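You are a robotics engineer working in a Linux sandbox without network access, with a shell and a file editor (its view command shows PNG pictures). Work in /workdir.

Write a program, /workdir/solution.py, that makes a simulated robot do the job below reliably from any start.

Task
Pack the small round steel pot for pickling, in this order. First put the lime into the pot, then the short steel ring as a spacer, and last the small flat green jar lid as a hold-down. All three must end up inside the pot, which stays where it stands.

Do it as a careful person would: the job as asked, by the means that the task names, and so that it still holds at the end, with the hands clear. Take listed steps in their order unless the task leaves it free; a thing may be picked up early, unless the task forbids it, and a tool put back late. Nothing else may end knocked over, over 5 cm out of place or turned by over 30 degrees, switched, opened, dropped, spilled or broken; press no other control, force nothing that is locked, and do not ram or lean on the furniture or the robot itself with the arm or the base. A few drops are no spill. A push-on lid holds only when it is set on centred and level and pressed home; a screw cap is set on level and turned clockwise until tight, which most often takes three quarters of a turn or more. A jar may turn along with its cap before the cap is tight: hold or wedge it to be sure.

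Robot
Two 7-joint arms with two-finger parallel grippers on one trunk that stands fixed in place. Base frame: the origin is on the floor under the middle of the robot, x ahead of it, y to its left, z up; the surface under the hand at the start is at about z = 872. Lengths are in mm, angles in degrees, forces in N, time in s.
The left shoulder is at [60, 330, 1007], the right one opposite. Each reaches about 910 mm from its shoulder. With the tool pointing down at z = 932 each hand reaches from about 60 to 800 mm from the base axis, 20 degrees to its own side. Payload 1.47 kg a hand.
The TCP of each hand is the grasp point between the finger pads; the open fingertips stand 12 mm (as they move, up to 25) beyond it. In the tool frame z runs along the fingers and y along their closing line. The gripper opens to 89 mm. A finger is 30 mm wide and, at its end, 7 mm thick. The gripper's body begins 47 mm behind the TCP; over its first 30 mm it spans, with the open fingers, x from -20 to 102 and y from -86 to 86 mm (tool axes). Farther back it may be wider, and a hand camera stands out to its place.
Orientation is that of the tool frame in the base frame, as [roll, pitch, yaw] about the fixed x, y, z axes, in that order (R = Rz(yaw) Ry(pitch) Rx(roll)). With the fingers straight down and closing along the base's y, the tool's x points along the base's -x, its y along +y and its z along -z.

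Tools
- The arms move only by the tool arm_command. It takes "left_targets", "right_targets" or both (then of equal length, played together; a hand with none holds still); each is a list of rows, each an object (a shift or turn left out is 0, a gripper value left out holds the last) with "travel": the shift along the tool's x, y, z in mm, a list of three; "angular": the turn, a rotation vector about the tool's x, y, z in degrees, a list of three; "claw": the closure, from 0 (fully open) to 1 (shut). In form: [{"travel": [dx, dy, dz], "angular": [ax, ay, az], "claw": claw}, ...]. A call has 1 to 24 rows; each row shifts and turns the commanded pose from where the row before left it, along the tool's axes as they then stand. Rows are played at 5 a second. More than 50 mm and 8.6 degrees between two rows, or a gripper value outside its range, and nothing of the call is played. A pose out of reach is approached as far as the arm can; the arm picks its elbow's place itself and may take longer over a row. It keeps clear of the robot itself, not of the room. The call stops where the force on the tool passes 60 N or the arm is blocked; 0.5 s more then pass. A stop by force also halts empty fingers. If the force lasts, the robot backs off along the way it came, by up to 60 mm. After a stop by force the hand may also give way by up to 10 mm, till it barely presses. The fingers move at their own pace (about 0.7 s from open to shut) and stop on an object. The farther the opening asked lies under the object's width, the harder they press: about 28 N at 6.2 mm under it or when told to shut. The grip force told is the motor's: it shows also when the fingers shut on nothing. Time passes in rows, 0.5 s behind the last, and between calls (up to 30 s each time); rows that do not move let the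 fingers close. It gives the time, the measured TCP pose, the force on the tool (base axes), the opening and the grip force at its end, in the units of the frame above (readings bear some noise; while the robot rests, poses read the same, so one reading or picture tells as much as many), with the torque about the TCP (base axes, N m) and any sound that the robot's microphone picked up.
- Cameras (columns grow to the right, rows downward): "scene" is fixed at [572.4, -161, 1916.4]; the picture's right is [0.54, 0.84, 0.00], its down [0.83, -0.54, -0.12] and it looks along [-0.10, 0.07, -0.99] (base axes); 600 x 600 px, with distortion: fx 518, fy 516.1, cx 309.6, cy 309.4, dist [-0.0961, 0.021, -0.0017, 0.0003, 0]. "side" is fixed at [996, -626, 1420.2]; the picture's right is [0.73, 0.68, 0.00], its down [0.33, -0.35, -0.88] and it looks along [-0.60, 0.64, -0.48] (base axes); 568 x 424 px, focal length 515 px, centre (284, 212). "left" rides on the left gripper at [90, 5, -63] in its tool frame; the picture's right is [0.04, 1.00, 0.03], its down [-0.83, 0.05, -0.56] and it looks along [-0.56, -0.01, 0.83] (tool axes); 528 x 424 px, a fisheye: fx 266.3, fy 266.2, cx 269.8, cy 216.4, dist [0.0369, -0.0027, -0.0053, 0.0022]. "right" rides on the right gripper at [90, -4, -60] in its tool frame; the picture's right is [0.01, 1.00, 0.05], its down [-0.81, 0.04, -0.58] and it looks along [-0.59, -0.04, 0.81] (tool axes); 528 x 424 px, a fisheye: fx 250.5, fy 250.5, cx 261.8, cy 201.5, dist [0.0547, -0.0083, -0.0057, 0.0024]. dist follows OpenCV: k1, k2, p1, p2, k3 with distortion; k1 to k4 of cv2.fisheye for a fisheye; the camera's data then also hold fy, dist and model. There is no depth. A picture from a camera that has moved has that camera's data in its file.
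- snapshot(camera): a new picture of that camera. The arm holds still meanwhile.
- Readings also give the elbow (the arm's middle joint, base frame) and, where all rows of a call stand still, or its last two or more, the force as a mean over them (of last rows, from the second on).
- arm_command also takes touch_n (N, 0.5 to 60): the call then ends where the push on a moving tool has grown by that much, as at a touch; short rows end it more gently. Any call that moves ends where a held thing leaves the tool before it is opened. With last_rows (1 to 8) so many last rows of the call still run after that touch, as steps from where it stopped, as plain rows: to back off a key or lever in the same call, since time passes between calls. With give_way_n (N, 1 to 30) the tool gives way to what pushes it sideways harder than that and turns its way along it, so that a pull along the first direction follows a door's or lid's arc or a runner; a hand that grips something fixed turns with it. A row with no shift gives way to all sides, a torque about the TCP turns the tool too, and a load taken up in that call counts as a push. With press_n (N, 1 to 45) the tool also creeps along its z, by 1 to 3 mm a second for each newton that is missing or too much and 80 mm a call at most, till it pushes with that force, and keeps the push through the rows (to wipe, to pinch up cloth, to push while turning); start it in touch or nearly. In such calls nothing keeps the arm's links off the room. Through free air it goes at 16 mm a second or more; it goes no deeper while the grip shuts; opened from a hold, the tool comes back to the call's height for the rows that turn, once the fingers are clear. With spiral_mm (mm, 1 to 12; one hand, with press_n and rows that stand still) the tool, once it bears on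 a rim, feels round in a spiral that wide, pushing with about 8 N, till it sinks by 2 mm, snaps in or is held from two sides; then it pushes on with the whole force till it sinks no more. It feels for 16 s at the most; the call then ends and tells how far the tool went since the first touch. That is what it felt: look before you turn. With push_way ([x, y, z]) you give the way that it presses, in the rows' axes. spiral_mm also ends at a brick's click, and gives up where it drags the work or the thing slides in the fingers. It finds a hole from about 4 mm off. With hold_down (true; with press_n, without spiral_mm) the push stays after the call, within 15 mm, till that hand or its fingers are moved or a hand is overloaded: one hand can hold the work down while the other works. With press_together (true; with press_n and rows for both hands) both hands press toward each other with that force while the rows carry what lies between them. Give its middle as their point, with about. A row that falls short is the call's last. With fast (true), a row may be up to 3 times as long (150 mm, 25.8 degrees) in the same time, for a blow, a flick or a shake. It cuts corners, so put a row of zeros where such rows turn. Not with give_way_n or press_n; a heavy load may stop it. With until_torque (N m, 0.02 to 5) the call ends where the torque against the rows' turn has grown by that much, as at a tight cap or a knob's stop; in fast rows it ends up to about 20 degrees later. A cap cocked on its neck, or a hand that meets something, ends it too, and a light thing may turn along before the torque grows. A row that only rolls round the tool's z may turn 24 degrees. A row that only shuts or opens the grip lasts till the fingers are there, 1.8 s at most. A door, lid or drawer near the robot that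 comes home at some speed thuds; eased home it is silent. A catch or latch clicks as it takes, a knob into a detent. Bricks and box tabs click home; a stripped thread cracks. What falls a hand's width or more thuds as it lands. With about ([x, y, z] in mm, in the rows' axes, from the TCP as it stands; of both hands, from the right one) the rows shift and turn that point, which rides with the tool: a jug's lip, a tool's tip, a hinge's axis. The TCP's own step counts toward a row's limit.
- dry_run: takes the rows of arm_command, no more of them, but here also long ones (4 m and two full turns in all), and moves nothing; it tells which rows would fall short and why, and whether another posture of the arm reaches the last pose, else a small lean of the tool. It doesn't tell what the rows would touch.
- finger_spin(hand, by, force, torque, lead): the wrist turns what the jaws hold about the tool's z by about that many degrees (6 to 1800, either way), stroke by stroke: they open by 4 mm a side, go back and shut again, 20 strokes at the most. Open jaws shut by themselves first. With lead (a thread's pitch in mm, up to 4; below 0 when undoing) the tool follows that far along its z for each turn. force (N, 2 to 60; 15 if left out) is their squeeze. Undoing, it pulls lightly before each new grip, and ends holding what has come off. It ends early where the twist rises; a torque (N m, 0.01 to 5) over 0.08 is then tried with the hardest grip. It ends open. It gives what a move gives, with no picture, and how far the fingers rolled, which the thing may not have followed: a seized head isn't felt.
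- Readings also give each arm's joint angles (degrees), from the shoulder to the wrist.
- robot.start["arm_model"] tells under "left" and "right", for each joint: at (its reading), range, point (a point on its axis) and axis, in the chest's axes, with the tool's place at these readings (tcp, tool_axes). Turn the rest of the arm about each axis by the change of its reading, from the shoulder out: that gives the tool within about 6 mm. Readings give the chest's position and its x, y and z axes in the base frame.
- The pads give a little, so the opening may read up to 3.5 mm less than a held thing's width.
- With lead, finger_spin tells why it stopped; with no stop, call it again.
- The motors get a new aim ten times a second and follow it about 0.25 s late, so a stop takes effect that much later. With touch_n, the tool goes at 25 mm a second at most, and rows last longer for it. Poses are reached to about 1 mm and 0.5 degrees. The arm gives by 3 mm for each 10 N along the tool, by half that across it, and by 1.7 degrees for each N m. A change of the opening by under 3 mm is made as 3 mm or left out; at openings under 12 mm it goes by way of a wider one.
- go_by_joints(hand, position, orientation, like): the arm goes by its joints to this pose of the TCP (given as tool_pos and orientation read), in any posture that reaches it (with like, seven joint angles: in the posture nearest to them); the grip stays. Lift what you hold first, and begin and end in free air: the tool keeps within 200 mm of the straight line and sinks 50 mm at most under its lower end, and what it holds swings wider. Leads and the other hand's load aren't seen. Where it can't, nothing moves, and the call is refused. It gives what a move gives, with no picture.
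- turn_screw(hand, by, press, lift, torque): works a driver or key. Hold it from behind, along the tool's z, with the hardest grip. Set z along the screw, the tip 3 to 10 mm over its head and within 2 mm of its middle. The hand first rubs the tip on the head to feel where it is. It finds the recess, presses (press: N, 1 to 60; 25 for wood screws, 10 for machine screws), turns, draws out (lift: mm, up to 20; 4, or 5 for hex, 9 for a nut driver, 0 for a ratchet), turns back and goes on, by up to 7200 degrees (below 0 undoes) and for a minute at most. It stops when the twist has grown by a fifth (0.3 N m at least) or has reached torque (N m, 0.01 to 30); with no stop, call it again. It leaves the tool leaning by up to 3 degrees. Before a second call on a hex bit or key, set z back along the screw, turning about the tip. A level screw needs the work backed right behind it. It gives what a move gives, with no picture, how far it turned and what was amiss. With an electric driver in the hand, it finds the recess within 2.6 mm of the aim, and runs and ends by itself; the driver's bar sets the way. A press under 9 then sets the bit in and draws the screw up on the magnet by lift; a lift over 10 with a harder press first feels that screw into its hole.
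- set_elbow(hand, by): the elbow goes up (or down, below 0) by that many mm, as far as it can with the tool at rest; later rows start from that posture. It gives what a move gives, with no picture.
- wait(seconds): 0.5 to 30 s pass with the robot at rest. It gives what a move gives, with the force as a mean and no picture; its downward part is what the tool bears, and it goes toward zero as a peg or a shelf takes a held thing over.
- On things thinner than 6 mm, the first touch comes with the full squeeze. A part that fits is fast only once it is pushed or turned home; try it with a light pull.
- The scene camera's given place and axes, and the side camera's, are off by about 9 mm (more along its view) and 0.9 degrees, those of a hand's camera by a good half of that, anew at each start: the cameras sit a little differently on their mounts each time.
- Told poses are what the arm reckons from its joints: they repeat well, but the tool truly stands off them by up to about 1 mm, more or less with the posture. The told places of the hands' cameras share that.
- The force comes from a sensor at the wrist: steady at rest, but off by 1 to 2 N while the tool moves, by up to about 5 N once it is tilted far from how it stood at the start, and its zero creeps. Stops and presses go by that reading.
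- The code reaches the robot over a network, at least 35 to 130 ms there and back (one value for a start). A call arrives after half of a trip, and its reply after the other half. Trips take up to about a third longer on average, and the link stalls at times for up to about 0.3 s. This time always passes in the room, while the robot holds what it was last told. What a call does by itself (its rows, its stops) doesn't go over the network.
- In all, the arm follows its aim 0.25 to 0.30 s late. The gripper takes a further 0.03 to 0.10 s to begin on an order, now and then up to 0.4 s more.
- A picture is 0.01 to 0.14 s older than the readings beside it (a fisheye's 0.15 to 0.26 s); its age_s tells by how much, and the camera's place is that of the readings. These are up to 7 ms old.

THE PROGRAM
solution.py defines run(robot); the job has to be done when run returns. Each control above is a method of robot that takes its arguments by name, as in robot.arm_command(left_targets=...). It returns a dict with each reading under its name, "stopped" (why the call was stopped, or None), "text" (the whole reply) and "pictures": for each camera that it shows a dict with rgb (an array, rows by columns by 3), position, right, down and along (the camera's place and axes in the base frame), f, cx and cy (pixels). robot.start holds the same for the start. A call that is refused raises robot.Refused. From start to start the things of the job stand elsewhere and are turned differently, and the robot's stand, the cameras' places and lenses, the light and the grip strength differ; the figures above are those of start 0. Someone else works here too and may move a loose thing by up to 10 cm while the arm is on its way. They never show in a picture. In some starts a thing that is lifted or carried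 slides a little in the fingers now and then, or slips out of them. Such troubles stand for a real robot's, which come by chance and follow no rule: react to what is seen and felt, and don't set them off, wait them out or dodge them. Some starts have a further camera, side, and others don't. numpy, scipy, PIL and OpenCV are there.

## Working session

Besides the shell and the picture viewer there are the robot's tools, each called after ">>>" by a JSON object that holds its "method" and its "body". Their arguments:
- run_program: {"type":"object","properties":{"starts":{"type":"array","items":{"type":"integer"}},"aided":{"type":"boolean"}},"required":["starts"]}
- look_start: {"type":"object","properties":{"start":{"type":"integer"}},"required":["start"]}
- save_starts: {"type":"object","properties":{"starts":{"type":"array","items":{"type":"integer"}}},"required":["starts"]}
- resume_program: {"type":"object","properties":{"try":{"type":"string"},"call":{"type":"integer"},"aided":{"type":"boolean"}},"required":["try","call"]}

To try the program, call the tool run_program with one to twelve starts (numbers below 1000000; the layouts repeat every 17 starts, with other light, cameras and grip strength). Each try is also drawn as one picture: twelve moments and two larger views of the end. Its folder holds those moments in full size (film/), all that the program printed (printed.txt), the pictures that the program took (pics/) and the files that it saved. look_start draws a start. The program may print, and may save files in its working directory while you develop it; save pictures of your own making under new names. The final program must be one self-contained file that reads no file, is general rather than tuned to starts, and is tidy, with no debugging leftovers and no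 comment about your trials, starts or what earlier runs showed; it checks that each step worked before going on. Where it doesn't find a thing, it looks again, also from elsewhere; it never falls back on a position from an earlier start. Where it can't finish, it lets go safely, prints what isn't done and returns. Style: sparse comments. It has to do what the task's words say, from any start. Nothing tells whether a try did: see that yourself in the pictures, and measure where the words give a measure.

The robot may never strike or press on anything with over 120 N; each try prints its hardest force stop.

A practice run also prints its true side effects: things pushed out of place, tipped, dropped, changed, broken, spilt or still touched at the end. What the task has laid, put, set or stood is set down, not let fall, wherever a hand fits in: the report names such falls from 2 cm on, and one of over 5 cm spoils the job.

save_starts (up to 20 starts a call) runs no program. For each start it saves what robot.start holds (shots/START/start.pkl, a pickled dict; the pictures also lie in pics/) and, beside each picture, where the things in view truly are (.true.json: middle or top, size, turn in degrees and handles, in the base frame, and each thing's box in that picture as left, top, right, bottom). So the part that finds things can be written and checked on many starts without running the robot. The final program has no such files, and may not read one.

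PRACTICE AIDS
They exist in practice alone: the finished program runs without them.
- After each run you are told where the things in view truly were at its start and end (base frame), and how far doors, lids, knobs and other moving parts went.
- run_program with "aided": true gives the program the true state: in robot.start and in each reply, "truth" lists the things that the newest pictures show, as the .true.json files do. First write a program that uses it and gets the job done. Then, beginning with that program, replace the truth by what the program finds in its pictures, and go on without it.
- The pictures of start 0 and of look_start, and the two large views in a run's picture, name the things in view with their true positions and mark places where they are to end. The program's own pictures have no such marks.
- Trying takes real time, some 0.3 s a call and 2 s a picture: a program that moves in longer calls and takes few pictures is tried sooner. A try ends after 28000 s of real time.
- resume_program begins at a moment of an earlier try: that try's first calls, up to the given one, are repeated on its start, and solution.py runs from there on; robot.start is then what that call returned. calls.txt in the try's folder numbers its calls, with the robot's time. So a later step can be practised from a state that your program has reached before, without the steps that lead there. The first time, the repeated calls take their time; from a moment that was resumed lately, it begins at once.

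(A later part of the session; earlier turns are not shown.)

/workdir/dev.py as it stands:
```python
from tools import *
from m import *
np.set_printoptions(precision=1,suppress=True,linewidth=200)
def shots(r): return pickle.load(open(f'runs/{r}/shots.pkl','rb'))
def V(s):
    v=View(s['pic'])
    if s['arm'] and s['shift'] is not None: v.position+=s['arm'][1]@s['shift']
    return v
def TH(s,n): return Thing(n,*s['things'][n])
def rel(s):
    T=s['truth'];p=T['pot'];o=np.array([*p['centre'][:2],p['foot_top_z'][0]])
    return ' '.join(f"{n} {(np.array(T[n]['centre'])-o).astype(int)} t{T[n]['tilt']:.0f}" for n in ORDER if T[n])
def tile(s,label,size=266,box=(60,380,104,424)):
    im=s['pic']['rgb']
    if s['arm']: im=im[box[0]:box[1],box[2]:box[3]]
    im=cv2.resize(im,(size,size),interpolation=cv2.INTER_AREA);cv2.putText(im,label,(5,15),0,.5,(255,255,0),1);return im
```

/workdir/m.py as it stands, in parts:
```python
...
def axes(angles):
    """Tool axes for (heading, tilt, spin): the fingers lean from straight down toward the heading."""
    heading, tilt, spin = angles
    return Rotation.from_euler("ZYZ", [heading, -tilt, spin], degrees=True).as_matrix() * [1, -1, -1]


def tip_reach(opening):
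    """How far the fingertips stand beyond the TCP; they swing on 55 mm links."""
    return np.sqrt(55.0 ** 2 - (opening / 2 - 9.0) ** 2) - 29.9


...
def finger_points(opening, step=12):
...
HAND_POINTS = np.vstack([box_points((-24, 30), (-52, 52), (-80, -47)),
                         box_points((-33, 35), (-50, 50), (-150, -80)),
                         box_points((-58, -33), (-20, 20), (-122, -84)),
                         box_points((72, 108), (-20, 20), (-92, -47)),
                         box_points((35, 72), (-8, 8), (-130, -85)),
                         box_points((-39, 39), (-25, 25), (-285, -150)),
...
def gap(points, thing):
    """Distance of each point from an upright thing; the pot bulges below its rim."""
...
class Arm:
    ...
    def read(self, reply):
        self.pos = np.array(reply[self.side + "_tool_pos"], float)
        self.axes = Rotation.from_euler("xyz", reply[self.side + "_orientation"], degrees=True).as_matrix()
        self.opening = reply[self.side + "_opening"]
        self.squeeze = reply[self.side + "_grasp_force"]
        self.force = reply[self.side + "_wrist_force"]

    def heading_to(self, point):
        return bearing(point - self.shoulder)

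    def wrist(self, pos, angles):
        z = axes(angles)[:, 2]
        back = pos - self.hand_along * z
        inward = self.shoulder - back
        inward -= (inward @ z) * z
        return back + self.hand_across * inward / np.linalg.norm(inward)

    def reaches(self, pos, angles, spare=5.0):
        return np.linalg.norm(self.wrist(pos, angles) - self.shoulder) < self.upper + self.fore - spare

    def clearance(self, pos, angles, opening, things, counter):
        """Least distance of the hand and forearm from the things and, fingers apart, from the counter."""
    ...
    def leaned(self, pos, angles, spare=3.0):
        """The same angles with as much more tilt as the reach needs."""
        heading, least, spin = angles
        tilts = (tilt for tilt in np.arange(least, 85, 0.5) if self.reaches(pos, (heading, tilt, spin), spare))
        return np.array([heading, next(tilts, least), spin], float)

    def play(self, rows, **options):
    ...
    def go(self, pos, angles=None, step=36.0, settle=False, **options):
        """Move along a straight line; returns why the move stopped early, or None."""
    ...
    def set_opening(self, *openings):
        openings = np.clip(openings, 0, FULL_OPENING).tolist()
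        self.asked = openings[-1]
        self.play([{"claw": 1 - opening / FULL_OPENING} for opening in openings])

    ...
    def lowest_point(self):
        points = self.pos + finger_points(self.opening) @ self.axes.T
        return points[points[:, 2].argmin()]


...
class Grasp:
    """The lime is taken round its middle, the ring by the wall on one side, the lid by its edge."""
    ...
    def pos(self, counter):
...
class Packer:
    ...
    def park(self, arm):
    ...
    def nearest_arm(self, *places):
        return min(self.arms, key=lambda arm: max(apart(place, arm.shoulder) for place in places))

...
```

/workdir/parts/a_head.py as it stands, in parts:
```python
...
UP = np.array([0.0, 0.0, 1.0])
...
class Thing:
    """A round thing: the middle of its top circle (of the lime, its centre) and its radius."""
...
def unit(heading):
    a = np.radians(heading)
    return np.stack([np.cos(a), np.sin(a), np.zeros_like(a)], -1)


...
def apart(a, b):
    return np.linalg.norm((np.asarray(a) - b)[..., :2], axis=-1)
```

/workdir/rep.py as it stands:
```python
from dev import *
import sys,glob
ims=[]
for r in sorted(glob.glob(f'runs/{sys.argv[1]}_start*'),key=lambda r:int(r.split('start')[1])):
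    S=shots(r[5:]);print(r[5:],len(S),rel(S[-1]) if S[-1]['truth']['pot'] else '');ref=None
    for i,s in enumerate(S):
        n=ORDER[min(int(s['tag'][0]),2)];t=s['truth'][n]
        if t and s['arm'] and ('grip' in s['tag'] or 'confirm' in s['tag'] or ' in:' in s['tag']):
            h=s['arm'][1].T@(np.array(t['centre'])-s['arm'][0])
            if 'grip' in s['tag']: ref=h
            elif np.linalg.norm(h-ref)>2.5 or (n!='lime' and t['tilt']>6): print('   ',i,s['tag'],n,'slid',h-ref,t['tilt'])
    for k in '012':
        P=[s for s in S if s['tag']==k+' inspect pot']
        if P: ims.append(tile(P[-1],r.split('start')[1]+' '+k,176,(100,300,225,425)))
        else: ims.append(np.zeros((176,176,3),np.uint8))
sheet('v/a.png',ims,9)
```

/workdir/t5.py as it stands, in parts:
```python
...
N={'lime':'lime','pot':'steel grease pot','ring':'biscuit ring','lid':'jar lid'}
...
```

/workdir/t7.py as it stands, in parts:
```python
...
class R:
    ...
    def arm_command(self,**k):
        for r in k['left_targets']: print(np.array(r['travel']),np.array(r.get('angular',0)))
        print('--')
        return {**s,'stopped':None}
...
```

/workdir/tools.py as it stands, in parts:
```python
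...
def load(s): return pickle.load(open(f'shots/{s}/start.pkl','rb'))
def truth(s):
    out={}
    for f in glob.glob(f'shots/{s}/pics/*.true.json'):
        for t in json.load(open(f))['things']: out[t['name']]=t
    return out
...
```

```bash
cd /workdir && python3 rep.py 022; for r in runs/022_*; do echo $r; grep -E ' in:|slide' $r/log.txt; done
```

```text
022_start107 33 lime [-17  10  28] t90 ring [ 6  2 31] t90 lid [32 -6 35] t105
022_start108 37 lime [ 4 11 24] t68 ring [ 1 11 35] t14 lid [-16   3  52] t14
022_start110 37 lime [ -3 -14  26] t80 ring [ 2 -5 50] t26 lid [ 8 17 61] t26
022_start111 33 lime [10 -3 27] t11 ring [11 -9 46] t15 lid [  0 -19  67] t15
022_start113 37 lime [-7 -6 23] t11 ring [-8 -6 22] t11 lid [17 -4 41] t36
022_start116 68 lime [10 -8 26] t11 ring [ 8 -8 46] t1 lid [133  41   5] t0
    21 1 ring in: ring slid [-2.2  0.7  6.4] 2
022_start118 46 lime [  7 -11  26] t71 ring [ 0 -5 36] t41 lid [-11  16  44] t41
    12 0 lime in: lime slid [-0.4 -0.7  2.7] 21
022_start119 33 lime [ 2  5 24] t11 ring [ 2 -4 41] t28 lid [  2 -18  55] t28
    21 1 ring in: ring slid [2.5 0.9 1.5] 12
runs/022_start107
12 lime in: width 47.7 squeeze 10.0 short 1.3 aside [0. 0.] lime None tip 7.5 None
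21 ring in: width 8.4 squeeze 27.8 short 5.9 aside [-13.   6.] lime [-18.    7.2  -0. ] tip 34.5 touch
30 lid in: width 62.0 squeeze 17.4 short 0.2 aside [-1.  1.] lime [-15.6   8.4  -0. ] tip -1.7 None
runs/022_start108
12 lime in: width 46.0 squeeze 9.9 short 1.2 aside [0. 0.] lime None tip 8.1 None
23 ring in: width 8.3 squeeze 27.1 short 2.8 aside [5. 7.] lime [ 1.2  0.  -0. ] tip 37.7 None
34 lid in: width 60.1 squeeze 17.8 short -0.2 aside [0. 1.] lime [ 3.6  8.4 -0. ] tip -1.1 touch
runs/022_start110
14 lime in: width 47.5 squeeze 11.0 short 0.3 aside [0. 0.] lime None tip 9.3 None
25 ring in: width 8.4 squeeze 26.4 short 11.0 aside [  2. -12.] lime [  2.4 -12.   -0. ] tip 28.8 touch
34 lid in: width 61.7 squeeze 17.5 short 0.5 aside [0. 0.] lime [-7.2 -7.2 -0. ] tip -2.0 None
runs/022_start111
12 lime in: width 50.0 squeeze 10.5 short -1.4 aside [8. 3.] lime None tip 30.1 None
21 ring in: width 9.2 squeeze 27.4 short 0.1 aside [ 9. -8.] lime [ 8.4 -6.  -0. ] tip 32.7 None
30 lid in: width 68.4 squeeze 17.4 short 0.3 aside [ 1. -1.] lime [12.  -9.6 -0. ] tip -1.7 None
runs/022_start113
12 lime in: width 43.2 squeeze 8.8 short 2.5 aside [0. 0.] lime None tip 7.0 touch
23 ring in: width 7.9 squeeze 27.5 short 4.5 aside [-7. -6.] lime [-4.8 -3.6 -0. ] tip 35.3 touch
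34 lid in: width 58.9 squeeze 17.5 short 0.7 aside [0. 0.] lime [-6. -6. -0.] tip -2.2 None
runs/022_start116
12 lime in: width 50.8 squeeze 8.9 short -0.8 aside [6. 1.] lime None tip 23.8 None
21 ring in: width 3.2 squeeze 24.8 short 1.2 aside [12. -4.] lime [12.  -2.4 -0. ] tip 33.9 None
27 slide [-32.9  61.5   0. ] [-134.4  134.4    0. ]
33 slide [-33.1  62.    0. ] [-82.5 142.9   0. ]
39 slide [-33.  63.  60.] [-134.4  134.4    0. ]
50 slide [-32.5  62.   60. ] [-116.7  116.7    0. ]
61 slide [-32.1  59.    0. ] [-116.7  116.7    0. ]
67 slide [-32.2  60.    0. ] [-134.4  134.4    0. ]
runs/022_start118
12 lime in: width 49.0 squeeze 9.2 short 1.3 aside [7. 4.] lime None tip 35.6 None
23 ring in: width 9.2 squeeze 28.1 short 1.2 aside [ -1. -11.] lime [-1.2 -8.4 -0. ] tip 34.5 None
31 slide [44.6 56.5  0. ] [ -82.5 -142.9    0. ]
43 lid in: width 67.3 squeeze 17.4 short -0.0 aside [0. 0.] lime [-3.6 -3.6 -0. ] tip -1.3 None
runs/022_start119
12 lime in: width 43.9 squeeze 11.4 short 0.6 aside [0. 0.] lime None tip 7.2 None
21 ring in: width 8.4 squeeze 28.2 short 12.5 aside [ 6. -8.] lime [ 0.  0. -0.] tip 25.0 touch
30 lid in: width 60.5 squeeze 17.5 short 0.5 aside [0. 0.] lime [ 2.4 -4.8 -0. ] tip -1.9 None
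```

View /workdir/v/a.png

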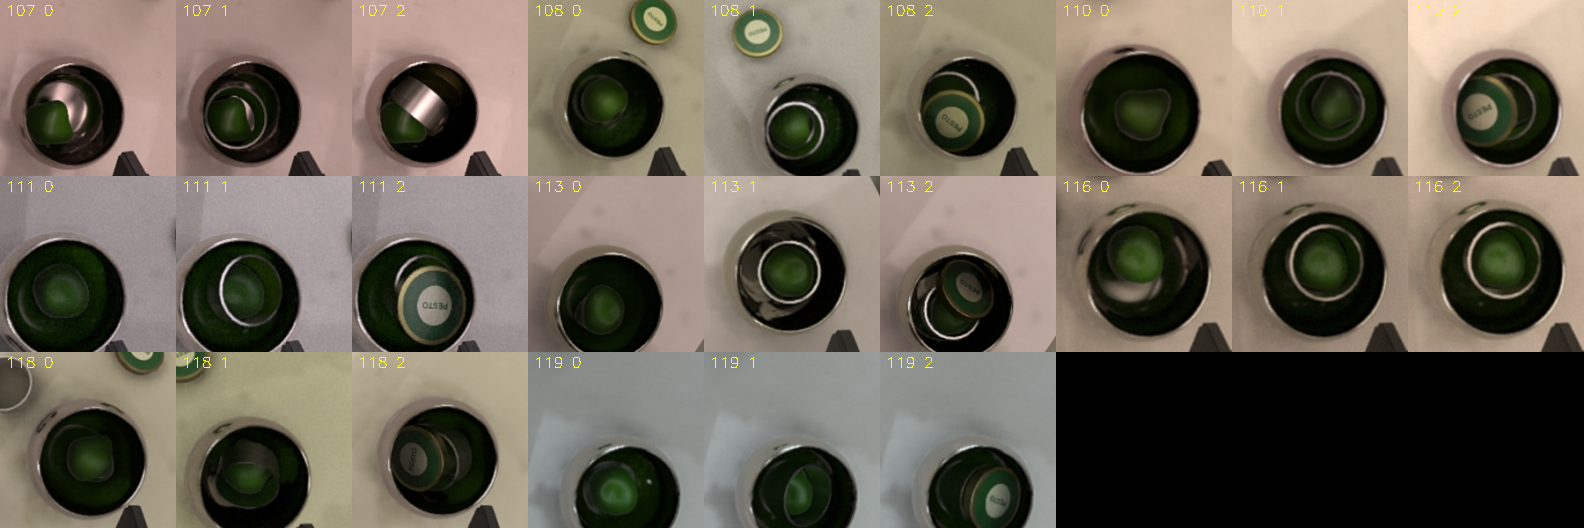

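```bash
cd /workdir && grep 'lime in' runs/01[67]_*/log.txt runs/020_*/log.txt | sed 's/lime \[.*\] tip/tip/'; sed -n 60,72p runs/022_start116/arm.txt | cut -c1-120; grep -A5 'force on the tool changed' runs/022_start116/arm.txt | cut -c1-100 | tail -36; cat runs/022_start116/log.txt | grep touch
```

```text
runs/017_start103/log.txt:12 lime in: width 45.6 squeeze 9.8 short 0.3 aside [1. 0.] tip 8.6 None
runs/017_start104/log.txt:12 lime in: width 50.8 squeeze 7.9 short -1.3 aside [ 7. -3.] tip 35.8 None
runs/017_start105/log.txt:12 lime in: width 45.6 squeeze 7.8 short 0.4 aside [0. 0.] tip 8.5 None
runs/017_start106/log.txt:15 lime in: width 45.1 squeeze 6.9 short 1.0 aside [0. 0.] tip 8.5 None
runs/017_start107/log.txt:12 lime in: width 48.0 squeeze 3.3 short 1.0 aside [0. 0.] tip 8.8 None
runs/017_start108/log.txt:12 lime in: width 46.0 squeeze 8.4 short 1.4 aside [0. 0.] tip 7.4 None
runs/017_start109/log.txt:12 lime in: width 52.4 squeeze 12.2 short 2.2 aside [ 0. -1.] tip 37.9 None
runs/017_start110/log.txt:14 lime in: width 48.0 squeeze 9.6 short 0.3 aside [-1.  0.] tip 9.1 None
runs/017_start111/log.txt:12 lime in: width 50.4 squeeze 8.7 short -1.1 aside [8. 3.] tip 30.9 None
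runs/017_start112/log.txt:12 lime in: width 45.2 squeeze 5.9 short 0.6 aside [ 0. -1.] tip 8.2 None
runs/017_start114/log.txt:12 lime in: width 44.3 squeeze 9.2 short 0.2 aside [0. 0.] tip 9.0 None
runs/017_start115/log.txt:14 lime in: width 46.4 squeeze 8.3 short 0.6 aside [1. 0.] tip 8.7 None
runs/020_start111/log.txt:12 lime in: width 52.0 squeeze 9.3 short -0.8 aside [8. 3.] tip 24.7 None
runs/020_start113/log.txt:12 lime in: width 44.5 squeeze 3.6 short 2.3 aside [-1.  0.] tip 7.3 touch
runs/020_start116/log.txt:12 lime in: width 50.8 squeeze 9.1 short -1.1 aside [7. 0.] tip 31.4 None
runs/020_start117/log.txt:12 lime in: width 44.9 squeeze 9.8 short 0.7 aside [0. 1.] tip 9.0 None
runs/020_start118/log.txt:12 lime in: width 49.6 squeeze 7.3 short 0.0 aside [5. 2.] tip 34.1 None
runs/020_start119/log.txt:12 lime in: width 44.4 squeeze 8.5 short 1.0 aside [0. 0.] tip 8.7 None
152 r [ 916 -269 1142] e [ 331 -259 1107] [ 20  61 -31  32 -41  38  72] 88.8 0.0 
156 r [ 915 -268 1060] e [ 338 -261 1088] [ 18  64 -24  31 -33  43  65] 88.8 0.1 
157 r [ 915 -268 1061] e [ 338 -261 1088] [ 18  64 -24  31 -33  43  65] 0.0 22.5 
160 r [ 915 -269 1022] e [ 332 -252 1099] [ 20  63 -27  41 -37  36  73] 0.0 22.8 
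162 r [ 915 -268 1015] e [ 333 -252 1097] [ 20  63 -27  41 -37  36  73] 0.0 22.0 row 8 (right hand): the force on the to
167 r [ 801 -156 1004] e [ 240 -174 1186] [ 48  44 -39  78 -51  36  96] 0.0 22.7 
169 r [ 782 -136 1004] e [ 226 -168 1194] [ 52  43 -39  81 -52  38  98] 0.0 22.3 
172 r [ 783 -136 1138] e [ 222 -194 1216] [ 48  36 -34  68 -43  49  79] 0.0 22.5 
175 r [ 299 -419 1359] e [  59 -329 1304] [-21 -10   0  54   0 136   9] 0.0 23.1 
176 r [ 300 -419 1358] e [  59 -329 1304] [-21 -10   0  54   0 136   9] 88.8 0.0 
181 r [ 764 -372 1156] e [ 244 -354 1238] [-10  28  10  57  -3  65  -1] 88.8 0.0 
183 r [ 764 -287 1155] e [ 246 -328 1240] [-2 28  9 58 -7 65  6] 88.8 0.0 
187 r [ 852 -375 1173] e [ 275 -360 1211] [-10  36  11  54  -3  41  -5] 88.8 0.0 
175 r [ 299 -419 1359] e [  59 -329 1304] [-21 -10   0  54   0 136   9] 0.0 23.1 
176 r [ 300 -419 1358] e [  59 -329 1304] [-21 -10   0  54   0 136   9] 88.8 0.0 
--
206 r [ 916 -270 1015] e [ 333 -250 1095] [ 21  63 -29  41 -35  35  74] 0.0 22.1 row 9 (right hand):
211 r [ 833 -131 1004] e [ 269 -172 1148] [ 44  53 -36  63 -43  40  89] 0.0 22.4 
214 r [ 834 -128 1137] e [ 279 -193 1154] [ 38  51 -31  44 -35  53  71] 0.0 22.5 
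217 r [ 299 -419 1358] e [  59 -329 1305] [-21 -10   0  54   0 136   9] 0.0 22.1 
219 r [ 300 -419 1358] e [  60 -330 1304] [-21 -10   0  54   0 136   9] 88.8 0.0 
223 r [ 764 -374 1154] e [ 246 -354 1238] [-10  28   9  57  -4  65  -2] 88.8 0.2 
--
249 r [ 917 -261 1012] e [ 335 -255 1088] [ 19  64 -22  38 -45  39  16] 0.0 21.0 row 9 (right hand):
255 r [ 802 -149 1008] e [ 245 -188 1191] [ 43  42 -30  76 -58  40  39] 0.0 20.5 
256 r [ 783 -129 1009] e [ 233 -182 1199] [ 47  41 -30  79 -59  42  41] 0.0 21.3 
257 r [ 782 -127 1034] e [ 229 -186 1205] [ 47  39 -30  78 -58  44  38] 0.0 20.2 
259 r [ 782 -127 1034] e [ 229 -184 1205] [ 47  39 -30  78 -58  44  38] 88.8 0.1 
261 r [ 782 -126 1144] e [ 223 -201 1219] [ 44  35 -27  68 -52  51  23] 88.8 0.1 
--
312 r [ 913 -254 1013] e [ 332 -251 1099] [ 20  62 -22  42 -45  37  18] 0.0 23.0 row 10 (right hand)
318 r [ 797 -139 1008] e [ 244 -186 1191] [ 44  42 -29  76 -57  41  38] 0.0 22.9 
319 r [ 796 -137 1034] e [ 240 -190 1200] [ 44  40 -29  75 -56  42  35] 0.0 23.0 
320 r [ 796 -137 1034] e [ 239 -191 1199] [ 44  40 -29  75 -56  42  34] 88.8 0.0 
322 r [ 796 -137 1142] e [ 234 -206 1213] [ 41  36 -25  65 -49  50  20] 88.8 0.1 
328 r [ 784 -253 1190] e [ 257 -309 1229] [ 6 31 -2 50  5 63 -8] 88.8 0.1 
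--
374 r [ 910 -256 1016] e [ 330 -250 1100] [ 21  62 -25  41 -34  38  69] 0.0 21.6 row 10 (right hand)
379 r [ 794 -143 1005] e [ 237 -177 1192] [ 48  43 -37  78 -48  36  92] 0.0 23.0 
382 r [ 794 -142 1137] e [ 234 -201 1212] [ 43  37 -31  65 -39  48  73] 0.0 22.7 
385 r [ 300 -419 1358] e [  57 -330 1304] [-19 -10   0  54   0 136   9] 0.0 23.3 
387 r [ 300 -419 1358] e [  59 -329 1305] [-19 -10   0  54   0 136   9] 88.8 0.0 
391 r [ 764 -373 1154] e [ 243 -352 1240] [-9 28  8 58 -2 65 -2] 88.8 0.1 
--
415 r [ 913 -259 1016] e [ 332 -251 1097] [ 20  63 -26  40 -36  37  71] 0.0 22.5 row 6 (right hand):
420 r [ 798 -146 1005] e [ 239 -177 1190] [ 48  43 -36  78 -50  36  94] 0.0 22.9 
422 r [ 778 -127 1005] e [ 224 -172 1198] [ 51  41 -37  81 -51  38  96] 0.0 22.8 
425 r [ 779 -126 1137] e [ 220 -195 1218] [ 47  35 -33  68 -43  49  78] 0.0 22.5 
428 r [ 299 -420 1358] e [  58 -327 1305] [-21 -10   0  54   0 135   9] 0.0 22.1 
28 touch 1.3
34 touch -0.3
40 touch -2.5
51 touch -2.4
62 touch -0.2
68 touch 0.6
```

```bash
cd /workdir && cat t5.py; cat > t12.py <<'E'
from dev import *
import sys
def setup(n):
    class R: start=load(n)
    T=truth(n);N={'lime':'lime','pot':'steel grease pot','ring':'biscuit ring','lid':'jar lid'}
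    def thing(k):
        t=T[N[k]];c=np.array(t['centre']);c[2]=t['foot_top_z'][1]
        return Thing(k,c,t['size'][1]*(.392 if k=='pot' else .5))
    return [Arm(R,s) for s in ('left','right')],thing('pot'),thing('lid'),T[N['pot']]['foot_top_z'][0]
def parts(self,pos,angles,opening,thing,counter):
    turn = axes(angles);wrist = self.wrist(pos, angles);span = np.linalg.norm(wrist - self.shoulder);out = (wrist - self.shoulder) / span
    along = min((span ** 2 + self.upper ** 2 - self.fore ** 2) / (2 * span), self.upper)
    elbow = self.shoulder + along * out + 0.8 * np.sqrt(self.upper ** 2 - along ** 2) * UP
    across = np.cross(out, turn[:, 2]);across /= np.linalg.norm(across)
    forearm = np.array([wrist + t * (elbow - wrist) + s * across for t, s in product(np.linspace(0, 0.8, 9), (-65, -30, 0, 30, 65))])
    body = pos + HAND_POINTS @ turn.T
    g=gap(body,thing)
    return np.array([body[:, 2].min() - counter, forearm[:, 2].min() - 45 - counter,g.min(),gap(pos + finger_points(opening) @ turn.T,thing).min(),gap(forearm, thing).min() - 45]),HAND_POINTS[g.argmin()]
if __name__=='__main__':
  for n in (14,1,16):
    arms,pot,lid,c=setup(n);print(n,pot,lid,c)
    for arm in arms:
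        out=arm.heading_to(lid.at)
        for turn in range(-80,81,10):
            for tilt in range(20,80):
                g=Grasp(arm,lid,(out+turn,tilt,0),0)
                if arm.reaches(g.pos(c),g.angles,3):
                    print(arm.side,turn,tilt,*parts(arm,g.pos(c),g.angles,2*lid.radius+8,pot,c));break
E
python3 t12.py
```

```text
from tools import load,truth
from m import *
import time,sys
np.set_printoptions(precision=0,suppress=True)
N={'lime':'lime','pot':'steel grease pot','ring':'biscuit ring','lid':'jar lid'}
for s in eval(sys.argv[1]):
    class R: start=load(s)
    T=truth(s);z0=T[N['pot']]['foot_top_z'][0]
    def thing(n):
        t=T[N[n]];c=np.array(t['centre'])
        if n=='lime': return Thing(n,c+5*UP,t['size'][0]*.49)
        c[2]=t['foot_top_z'][1]
        return Thing(n,c,t['size'][1]*(.391 if n=='pot' else .5))
    th={n:thing(n) for n in N};arms=[Arm(R,x) for x in ('left','right')];o=f'{s} '
    bare=BareCounter(View(R.start['pictures']['scene']),np.array([600,0,0.]),z0,[replace(t,radius=t.radius+15) for t in th.values()])
    for n in ORDER:
        t=th.pop(n);t0=time.time()
        g=max(filter(None,[best_grasp(a,t,th['pot'],list(th.values()),z0) for a in arms]),key=lambda g:g.merit,default=None)
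        if g: o+=f'| {n} {g.arm.side} {g.angles[0]-g.arm.heading_to(t.at):.0f} {g.angles[1]:.0f} c{g.arm.clearance(g.pos(z0),g.angles,g.opening,list(th.values()),z0):.0f} '
        else:
            for a in arms:
                p=best_slide(a,t,th['pot'],list(th.values()),z0,bare)
                o+=f'| {n} slide {a.side} {p and (np.array(p[1]),p[2],round(a.clearance(p[0],p[1],0,list(th.values()),z0)))} '
        o+=f'{time.time()-t0:.1f}s '
    print(o)
14 Thing(name='pot', at=array([ 798., -335., 1077.]), radius=44.688, outline=None, lime_offset=None) Thing(name='lid', at=array([ 931., -300.,  995.]), radius=34.0, outline=None, lime_offset=None) 984.0
right -40 70 [ -4.1 -25.8  -2.6 -31.   64.9] [-24.  52. -69.]
right -30 57 [ 21.1  12.3 -16.7 -29.4  47.1] [-33.   50.  -91.7]
right -20 51 [ 32.5  34.2 -28.9 -16.3  36.9] [ -33.    50.  -103.3]
right -10 48 [ 38.   50.  -26.3  -0.4  30.3] [ -58.    20.  -112.5]
right 0 48 [ 38.   68.3 -41.8   7.2  25.2] [ -58.   20. -103.]
right 10 48 [ 38.   50.  -41.6  17.2  23.3] [ -58.   10. -103.]
right 20 51 [ 32.5  34.2 -44.7   7.7  22.3] [ -58.  -20. -103.]
right 30 57 [ 21.1  12.3 -39.7  -9.2  23.3] [ -33.   -38.9 -103.3]
right 40 70 [ -4.1 -25.8 -47.  -29.4  29.9] [ -21.7  -50.  -115. ]
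1 Thing(name='pot', at=array([ 711., -115.,  956.]), radius=39.984, outline=None, lime_offset=None) Thing(name='lid', at=array([ 819., -118.,  883.]), radius=30.5, outline=None, lime_offset=None) 872.0
left -30 59 [ 18.1  24.1 -13.4 -38.8  94.9] [-13.2  52.  -47. ]
left -20 51 [ 33.5  58.7 -24.1 -31.1  82.7] [-24.  52. -58.]
left -10 48 [ 39.1  77.9 -29.7 -21.3  74.9] [-24.  52. -69.]
left 0 47 [ 40.6  93.8 -28.4 -13.2  70. ] [-24.  52. -69.]
left 10 48 [ 39.1  77.9 -38.7 -12.5  66.9] [-49.7  20.  -84. ]
left 20 51 [ 33.5  58.7 -50.5 -11.   64.4] [-58.  20. -84.]
left 30 59 [ 18.1  24.1 -51.2 -12.1  64.7] [-49.7   0.  -84. ]
right -60 44 [ 43.5  99.7 -25.6 -19.2  79.1] [-24.  52. -58.]
right -50 31 [ 54.4 128.2 -10.8   4.8  85.4] [-58.  20. -84.]
right -40 26 [ 57.9 145.2  -7.7  20.5  89.3] [-58.  10. -84.]
right -30 23 [ 59.8 155.   -3.4  29.3  93. ] [-58. -10. -84.]
right -20 21 [ 61.  160.2  -0.6  37.6  97.1] [-58. -20. -84.]
right -10 20 [ 61.6 165.1   0.7  35.3 100.7] [-58. -20. -84.]
right 0 20 [ 61.6 172.2   0.7  28.9 102.7] [-58. -20. -84.]
right 10 20 [ 61.6 165.1   0.7  21.9 104.8] [-58. -20. -84.]
right 20 21 [ 61.  160.2  -0.4  11.8 105.4] [-24. -52. -58.]
right 30 23 [ 59.8 155.   -7.3  -0.1 106.2] [-24. -52. -58.]
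right 40 26 [ 57.9 145.2  -9.6 -13.5 108. ] [-24. -52. -47.]
right 50 31 [ 54.4 128.2  -5.5 -17.4 111.6] [-24. -52. -47.]
right 60 44 [ 43.5  99.7   2.8 -18.4 118.7] [ -2.4 -52.  -47. ]
16 Thing(name='pot', at=array([ 732.,  -30., 1048.]), radius=43.904, outline=None, lime_offset=None) Thing(name='lid', at=array([890., -34., 968.]), radius=33.5, outline=None, lime_offset=None) 956.0
left -20 69 [ -2.1 -27.1  -2.9 -22.5  34.3] [ -33.    50.  -103.3]
left -10 63 [  9.6   5.4 -24.7 -12.5  24.1] [ -33.    50.  -126.7]
left 0 62 [ 11.5  27.1 -38.3   0.9  15.2] [ -33.    50.  -126.7]
left 10 63 [  9.6   5.4 -41.6   8.2  12.8] [ -58.   20. -122.]
left 20 69 [ -2.1 -27.1 -52.7  14.3  12.1] [ -39.    5. -150.]
right -30 60 [ 15.4  13.6 -44.4  14.    6.5] [ -58.   20. -122.]
right -20 54 [ 27.   41.1 -39.5  29.6   7.2] [ -58.    0. -122.]
right -10 50 [ 34.5  56.7 -33.1  25.8  11. ] [ -58.  -20. -122.]
right 0 49 [ 36.3  71.3 -18.8  19.5  15.5] [ -58.  -20. -122.]
right 10 50 [ 34.5  56.7 -16.5   5.8  23.8] [ -33.  -50. -115.]
right 20 54 [ 27.   41.1  -3.5 -10.   34.3] [ -33.   -50.  -103.3]
right 30 60 [ 15.4  13.6  12.7 -13.   51. ] [-24. -52. -80.]
```

```bash
cd /workdir && cat > t13.py <<'E'
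from t12 import *
fingers=finger_points(0)
for n in (14,1,16):
    arms,pot,lid,c=setup(n);arm=arms[1];out=arm.heading_to(lid.at);print(n)
    for a in range(0,360,30):
        p=lid.at+(lid.radius+4)*unit(a);p[2]=c+4;best=(-99,)
        for turn,spin in product(range(-60,61,5),range(-120,121,30)):
            for tilt in range(16,76):
                an=(out+turn,tilt,spin);tips=fingers@axes(an).T
                pos=p-tips[tips[:,2]<tips[:,2].min()+.1].mean(0)
                if arm.reaches(pos,an,4):
                    best=max(best,(round(arm.clearance(pos,an,0,[pot],c)),turn,tilt,spin));break
        print('  ',a,best)
E
timeout 500 python3 t13.py; grep -E 'slide|touch|lid' runs/016_start14/log.txt runs/016_start1/log.txt runs/016_start16/log.txt runs/017_start103/log.txt 2>/dev/null; cat runs/016_start14/printed.txt | tail -12
```

```text
14
   0 (-22, -20, 68, -30)
   30 (-8, -20, 66, 0)
   60 (4, -20, 60, -30)
   90 (13, -30, 59, 0)
   120 (10, -35, 53, 90)
   150 (8, -40, 56, 60)
   180 (1, -45, 58, 60)
   210 (-17, -45, 59, 60)
   240 (-26, -50, 70, 0)
   270 (-25, 40, 72, 0)
   300 (-25, -35, 68, 0)
   330 (-25, -25, 68, 30)
1
   0 (27, 50, 50, -30)
   30 (19, 55, 57, 0)
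   60 (11, 55, 54, -60)
   90 (5, 60, 54, -60)
   120 (8, 10, 19, 0)
   150 (7, 45, 22, -60)
   180 (6, 45, 20, -60)
   210 (15, 35, 17, -60)
   240 (27, 60, 30, -90)
   270 (36, 55, 33, -90)
   300 (35, 45, 37, -60)
   330 (33, 40, 38, -60)
16
   0 (-12, 5, 67, -30)
   30 (-23, 10, 69, 30)
   60 (-15, 20, 66, 30)
   90 (-10, 30, 64, 0)
   120 (-5, 40, 64, 0)
   150 (-4, 45, 62, 0)
   180 (8, 45, 55, -90)
   210 (16, 35, 50, -60)
   240 (27, 40, 57, 0)
   270 (31, 30, 55, 0)
   300 (27, 20, 57, 0)
   330 (12, 10, 61, -30)
runs/017_start103/log.txt:27 slide [ 70.6  41.  -60. ] [ -70.  -121.2    0. ]
runs/017_start103/log.txt:28 touch -1.6
runs/017_start103/log.txt:30 lid right turn -30 tilt 2.5 merit 17
runs/017_start103/log.txt:31 touch 2.7
runs/017_start103/log.txt:33 held lid 0.98 [3. 0. 3.]
runs/017_start103/log.txt:33 lid in: width 60.8 squeeze 15.9 short 0.9 aside [0. 0.] lime [-6. 10.] tip -0.6 None
ring right turn -50 tilt 41.5 merit 5
grip 7.2 28.1
ring in: width 7.2 squeeze 27.3 short -0.7 aside [7. 8.] lime [ 6. 10.] tip 31.4 None
changed 0.42
slide [-33.  64.   0.] [-134.4  134.4    0. ]
touch 0.5
lid right turn 0 tilt 25.5 merit 11
touch 1.9
grip 67.6 17.9
held lid 0.99 [-1.   0.   1.5]
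lid in: width 67.6 squeeze 17.2 short -0.8 aside [0. 0.] lime [ 7. 11.] tip 1.3 None
changed 0.69
```

```bash
cd /workdir && cat > parts/x_exp.py <<'E'

def run(robot):
    np.set_printoptions(precision=1, suppress=True)
    arm=Arm(robot,'right')
    def show(r,look=True): 
        arm.read(r)
        lid=[t['centre'] for t in robot.snapshot(camera='right')['truth'] if t['name']=='jar lid'] if look else ''
        print(round(r['t'],1),arm.pos,arm.lowest_point(),r['right_wrist_force'],(r['stopped'] or '')[:20],lid)
    show(robot.wait(seconds=0.5),0)
    def rows(v,n): return [{'travel':(arm.axes.T@np.array(v,float)).tolist()}]*n
    show(robot.arm_command(right_targets=rows([0,0,-1.5],12),touch_n=2.5),0)
    k=dict(press_n=8.4,push_way=(arm.axes.T@-UP).tolist())
    show(robot.arm_command(right_targets=rows([0,0,0],6),**k))
    for i in range(3):
        show(robot.arm_command(right_targets=rows([0,0,0],4)+rows([-1,1,0],3),**k))
    show(robot.arm_command(right_targets=rows([0,0,0],4)+rows([-5,5,0],10),**k))
E
cat m.py parts/x_exp.py > solution.py
```

```text
(no output)
```

>>> {"method": "resume_program", "body": {"try": "020_start116", "call": 91, "aided": true}}

```text
start 116: the program ran to its end; ended at 179 s after 12 calls; force stops 0; side effects: none; picture: runs/023_start116/film.png
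truly, at the start (base frame, mm): lime middle [692.0, -486.0, 1006.0], turned 138.0 degrees; steel grease pot middle [798.0, -335.0, 1031.0], turned 16.0 degrees; biscuit ring middle [859.0, -221.0, 1000.0], turned -172.0 degrees; jar lid middle [931.0, -300.0, 989.0], turned 90.0 degrees; dishwasher program dial middle [422.0, -94.0, 864.0], turned to 0.0 degrees (shut 0.0, open 240.0)
truly, at the end (base frame, mm): lime middle [807.0, -333.0, 1010.0], turned 166.0 degrees; steel grease pot middle [795.0, -331.0, 1031.0], turned 15.0 degrees; biscuit ring middle [803.0, -336.0, 1029.0], turned -152.0 degrees; jar lid middle [933.0, -306.0, 989.0], turned 90.0 degrees; batter jug middle [884.0, 168.0, 1058.0], turned 66.0 degrees; soap pump middle [644.0, 324.0, 1159.0], slid to -0.0 (shut 0.0, open 17.0); waffle maker plug middle [569.0, 573.0, 1074.0], turned 85.0 degrees; hand soap dispenser middle [632.0, 322.0, 1056.0], turned 119.0 degrees
truly, parts that move: dishwasher program dial turns from 0 (shut) to 240 (open) degrees: 0 at the start, 0 to 0 on the way, 0 at the end; disposal button slides from 0 (shut) to 5 (open) mm: -0 at the start, -0 to -0 on the way, -0 at the end; soap pump slides from 0 (shut) to 17 (open) mm: -0 at the start, -0 to -0 on the way, -0 at the end
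164.7 [ 915.2 -269.1 1022.7] [ 924.6 -283.5  998.8] [2.0, -1.0, 2.4]  
166.9 [ 915.5 -268.8 1015.9] [ 924.9 -283.2  992. ] [1.8, -0.7, 3.1] stopped in row 8 (ri 
168.7 [ 915.4 -268.7 1015.7] [ 925.  -283.2  991.9] [1.1, -1.5, 7.7]  [[931.0, -300.0, 989.0]]
170.8 [ 912.8 -266.6 1015.7] [ 922.4 -281.   991.9] [3.6, -2.3, 8.3]  [[931.0, -300.0, 989.0]]
172.9 [ 909.8 -264.  1015.6] [ 919.4 -278.5  991.8] [3.1, -2.5, 9.2]  [[931.0, -300.0, 989.0]]
175.0 [ 906.7 -260.3 1016.1] [ 916.2 -274.8  992.3] [1.5, -2.4, 7.7]  [[930.0, -300.0, 991.0]]
178.5 [ 856.8 -210.9 1004.4] [ 866.4 -225.4  980.6] [3.6, -1.9, 7.3]  [[933.0, -306.0, 989.0]]
```

```bash
cd /workdir && cat > parts/x_exp.py <<'E'

def run(robot):
    np.set_printoptions(precision=1, suppress=True)
    arm=Arm(robot,'right');arm.angles=np.array([-33,64.,0])
    def lid(): return np.array([t['centre'] for t in robot.snapshot(camera='right')['truth'] if t['name']=='jar lid'][0])
    def show(r): 
        arm.read(r);print(round(r['t'],1),arm.pos+arm.axes@corner,arm.lowest_point(),np.array(r['right_wrist_force'])-f0,(r['stopped'] or '')[:20],lid())
    def rows(v,n): return [{'travel':(arm.axes.T@np.array(v,float)).tolist()}]*n
    L=lid()
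    arm.go(arm.pos+25*UP);op=22;arm.set_opening(op)
    for spin in (15,-15):
        an=(-33,61,spin)
        if axes(an)[2,1]>0: break
    corner=np.array([-15,op/2,tip_reach(op)])
    pos=np.array([*(L+19*unit(57))[:2],992])-axes(an)@corner
    print(an,arm.leaned(pos,an))
    arm.go(pos+25*UP,an);arm.go(pos+8*UP,an,step=5,touch_n=3)
    f0=np.array(robot.wait(seconds=.5)['right_wrist_force'])
    show(robot.arm_command(right_targets=rows([0,0,-1.5],12),touch_n=2.5))
    k=dict(press_n=f0[2]+6,push_way=(arm.axes.T@-UP).tolist())
    show(robot.arm_command(right_targets=rows([0,0,0],6),**k))
    for i in range(3):
        show(robot.arm_command(right_targets=rows([0,0,0],4)+rows([-1,1,0],3),**k))
    show(robot.arm_command(right_targets=rows([0,0,0],4)+rows([-5,5,0],10),**k))
E
cat m.py parts/x_exp.py > solution.py
```

```text
(no output)
```

>>> {"method": "resume_program", "body": {"try": "020_start116", "call": 91, "aided": true}}

```text
start 116: the program ran to its end; ended at 183 s after 18 calls; force stops 0; side effects: none; picture: runs/024_start116/film.png
truly, at the start (base frame, mm): lime middle [692.0, -486.0, 1006.0], turned 138.0 degrees; steel grease pot middle [798.0, -335.0, 1031.0], turned 16.0 degrees; biscuit ring middle [859.0, -221.0, 1000.0], turned -172.0 degrees; jar lid middle [931.0, -300.0, 989.0], turned 90.0 degrees; dishwasher program dial middle [422.0, -94.0, 864.0], turned to 0.0 degrees (shut 0.0, open 240.0)
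truly, at the end (base frame, mm): lime middle [807.0, -333.0, 1010.0], turned 166.0 degrees; steel grease pot middle [795.0, -331.0, 1031.0], turned 15.0 degrees; biscuit ring middle [803.0, -336.0, 1029.0], turned -152.0 degrees; jar lid middle [931.0, -300.0, 989.0], turned 90.0 degrees; batter jug middle [884.0, 168.0, 1058.0], turned 66.0 degrees; soap pump middle [644.0, 324.0, 1159.0], slid to -0.0 (shut 0.0, open 17.0); waffle maker plug middle [569.0, 573.0, 1074.0], turned 85.0 degrees; hand soap dispenser middle [632.0, 322.0, 1056.0], turned 119.0 degrees
truly, parts that move: dishwasher program dial turns from 0 (shut) to 240 (open) degrees: 0 at the start, 0 to 0 on the way, 0 at the end; disposal button slides from 0 (shut) to 5 (open) mm: -0 at the start, -0 to -0 on the way, -0 at the end; soap pump slides from 0 (shut) to 17 (open) mm: -0 at the start, -0 to -0 on the way, -0 at the end
(-33, 61, 15) [-33.   78.5  15. ]
171.4 [ 945.8 -287.8 1006.2] [ 959.9 -263.7  998.7] [-0.3 -0.1  0.3] stopped in row 3 (ri [ 931. -300.  989.]
173.3 [ 946.5 -286.9 1005.4] [ 960.5 -262.6  998. ] [-2.1 -0.7  5.2]  [ 931. -300.  989.]
175.4 [ 943.9 -286.4 1005.4] [ 957.9 -262.1  998. ] [ 2.4 -2.3  6.9]  [ 931. -300.  989.]
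177.5 [ 940.9 -283.3 1005.7] [ 955.  -259.   998.3] [ 3.1 -2.4  6.6]  [ 931. -300.  989.]
179.6 [ 937.4 -279.8 1005.8] [ 951.5 -255.5  998.4] [ 2.8 -2.   5.8]  [ 931. -300.  989.]
183.2 [ 888.4 -230.4 1005.7] [ 902.4 -206.1  998.3] [ 0.7 -2.4  7.3]  [ 931. -300.  989.]
```

```bash
cd /workdir && cat > t14.py <<'E'
from t12 import *
arms,pot,lid,c=setup(14);arm=arms[1];out=arm.heading_to(lid.at)
op=22
for a in (60,80,100,120):
  for turn in (-25,-30,-35):
    for tilt in range(40,76):
        an=(out+turn,tilt,15);pos=lid.at+21*unit(a)-axes(an)@[-15,op/2,tip_reach(op)]
        if arm.reaches(pos,an,5):
            o=pos+axes(an)@[-15,-op/2,tip_reach(op)]
            print(a,np.array(an),round(arm.clearance(pos,an,op,[pot],c)),'other finger',round(apart(o,lid.at)-lid.radius),round(o[2]-c),arm.leaned(pos+25*UP,an));break
E
python3 t14.py
```

```text
60 [-23.  62.  15.] 4 other finger 8 6 [-23.  62.  15.]
60 [-28.  67.  15.] -8 other finger 8 6 [-28.  68.  15.]
80 [-23.  59.  15.] 4 other finger 8 6 [-23.   59.5  15. ]
80 [-28.  64.  15.] 4 other finger 8 6 [-28.   64.5  15. ]
80 [-33.  72.  15.] -24 other finger 8 6 [-33.  72.  15.]
100 [-23.  56.  15.] 1 other finger 8 6 [-23.   56.5  15. ]
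100 [-28.  60.  15.] 8 other finger 7 6 [-28.  61.  15.]
100 [-33.  67.  15.] -5 other finger 6 6 [-33.  67.  15.]
120 [-23.  53.  15.] -3 other finger 5 6 [-23.   53.5  15. ]
120 [-28.  57.  15.] 4 other finger 5 6 [-28.   57.5  15. ]
120 [-33.  62.  15.] 6 other finger 3 6 [-33.   63.5  15. ]
```

```bash
cd /workdir && sed -i 's/an=(-33,61,spin)/an=(-28,61,spin)/; s/19\*unit(57)/21*unit(100)/' parts/x_exp.py && cat m.py parts/x_exp.py > solution.py
```

```text
(no output)
```

>>> {"method": "resume_program", "body": {"try": "020_start116", "call": 91, "aided": true}}

```text
start 116: the program ran to its end; ended at 184 s after 18 calls; force stops 0; side effects: none; picture: runs/025_start116/film.png
truly, at the start (base frame, mm): lime middle [692.0, -486.0, 1006.0], turned 138.0 degrees; steel grease pot middle [798.0, -335.0, 1031.0], turned 16.0 degrees; biscuit ring middle [859.0, -221.0, 1000.0], turned -172.0 degrees; jar lid middle [931.0, -300.0, 989.0], turned 90.0 degrees; dishwasher program dial middle [422.0, -94.0, 864.0], turned to 0.0 degrees (shut 0.0, open 240.0)
truly, at the end (base frame, mm): lime middle [807.0, -333.0, 1010.0], turned 166.0 degrees; steel grease pot middle [795.0, -331.0, 1031.0], turned 15.0 degrees; biscuit ring middle [803.0, -336.0, 1029.0], turned -152.0 degrees; jar lid middle [915.0, -269.0, 1018.0], turned 11.0 degrees; batter jug middle [884.0, 168.0, 1058.0], turned 66.0 degrees; soap pump middle [644.0, 324.0, 1159.0], slid to -0.0 (shut 0.0, open 17.0); waffle maker plug middle [569.0, 573.0, 1074.0], turned 85.0 degrees; hand soap dispenser middle [632.0, 322.0, 1056.0], turned 119.0 degrees
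truly, parts that move: dishwasher program dial turns from 0 (shut) to 240 (open) degrees: 0 at the start, 0 to 0 on the way, 0 at the end; disposal button slides from 0 (shut) to 5 (open) mm: -0 at the start, -0 to -0 on the way, -0 at the end; soap pump slides from 0 (shut) to 17 (open) mm: -0 at the start, -0 to -0 on the way, -0 at the end
(-28, 61, 15) [-28.  61.  15.]
172.5 [ 927.6 -279.2  991.5] [ 937.6 -252.8  985. ] [-0.1  0.3  0.9] stopped in row 9 (ri [ 931. -300.  989.]
174.4 [ 927.6 -278.9  991.1] [ 937.7 -252.3  984.6] [-0.5  0.   5.1]  [ 931. -300.  989.]
176.5 [ 924.7 -276.9  991.1] [ 934.9 -250.3  984.5] [-0.3 -0.9  6. ]  [ 930. -300.  989.]
178.6 [ 922.1 -273.9  991.3] [ 932.3 -247.3  984.7] [ 1.4 -1.6  5.2]  [ 930. -300.  989.]
180.7 [ 918.9 -270.7  991.2] [ 929.  -244.1  984.6] [ 0.6 -1.1  6.1]  [ 930. -300.  990.]
184.2 [ 869.9 -222.1  986.7] [ 880.  -195.9  980.4] [ 2.7 -1.1  5. ]  [ 915. -269. 1018.]
```

```bash
cd /workdir && cat > parts/x_exp.py <<'E'

def run(robot):
    np.set_printoptions(precision=1, suppress=True)
    p=Packer(robot)
    for a in p.arms: p.park(a)
    def T(cam,n): return [t for t in robot.snapshot(camera=cam)['truth'] if t['name']==n][0]
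    t=T('scene','jar lid');L=np.array([*t['centre'][:2],t['foot_top_z'][1]]);c=t['foot_top_z'][0]
    arm=p.nearest_arm(L);out=arm.heading_to(L);arm.set_opening(0)
    def rows(v,n): return [{'travel':(arm.axes.T@np.array(v,float)).tolist()}]*n
    arm.go(L+200*UP,(out,50,0));o=''
    for spin,sg in ((0,1),(45,-1),(90,1)):
        an=(out,50,spin);tips=finger_points(0)@axes(an).T
        pos=L-tips[tips[:,2]<tips[:,2].min()+.1].mean(0)
        arm.go(pos+40*UP,an);arm.go(pos+8*UP,an,step=8)
        f0=np.array(robot.wait(seconds=.5)[arm.side+'_wrist_force'])
        arm.play(rows([0,0,-1.5],12),touch_n=2.5)
        arm.play(rows([0,0,0],6)+rows(2*sg*unit(out+90),8),press_n=f0[2]+8,push_way=(arm.axes.T@-UP).tolist())
        f=arm.force-f0
        arm.go(arm.pos+40*UP,step=10)
        N=np.array([*T(arm.side,'jar lid')['centre'][:2],L[2]])
        o+=f'| spin {spin} moved {apart(N,L):.0f} mu {np.hypot(*f[:2])/f[2]:.2f} ';L=N
    print(o)
E
cat m.py parts/x_exp.py > solution.py; python3 -c "print([9+17*k for k in range(20,32)])"
```

```text
[349, 366, 383, 400, 417, 434, 451, 468, 485, 502, 519, 536]
```

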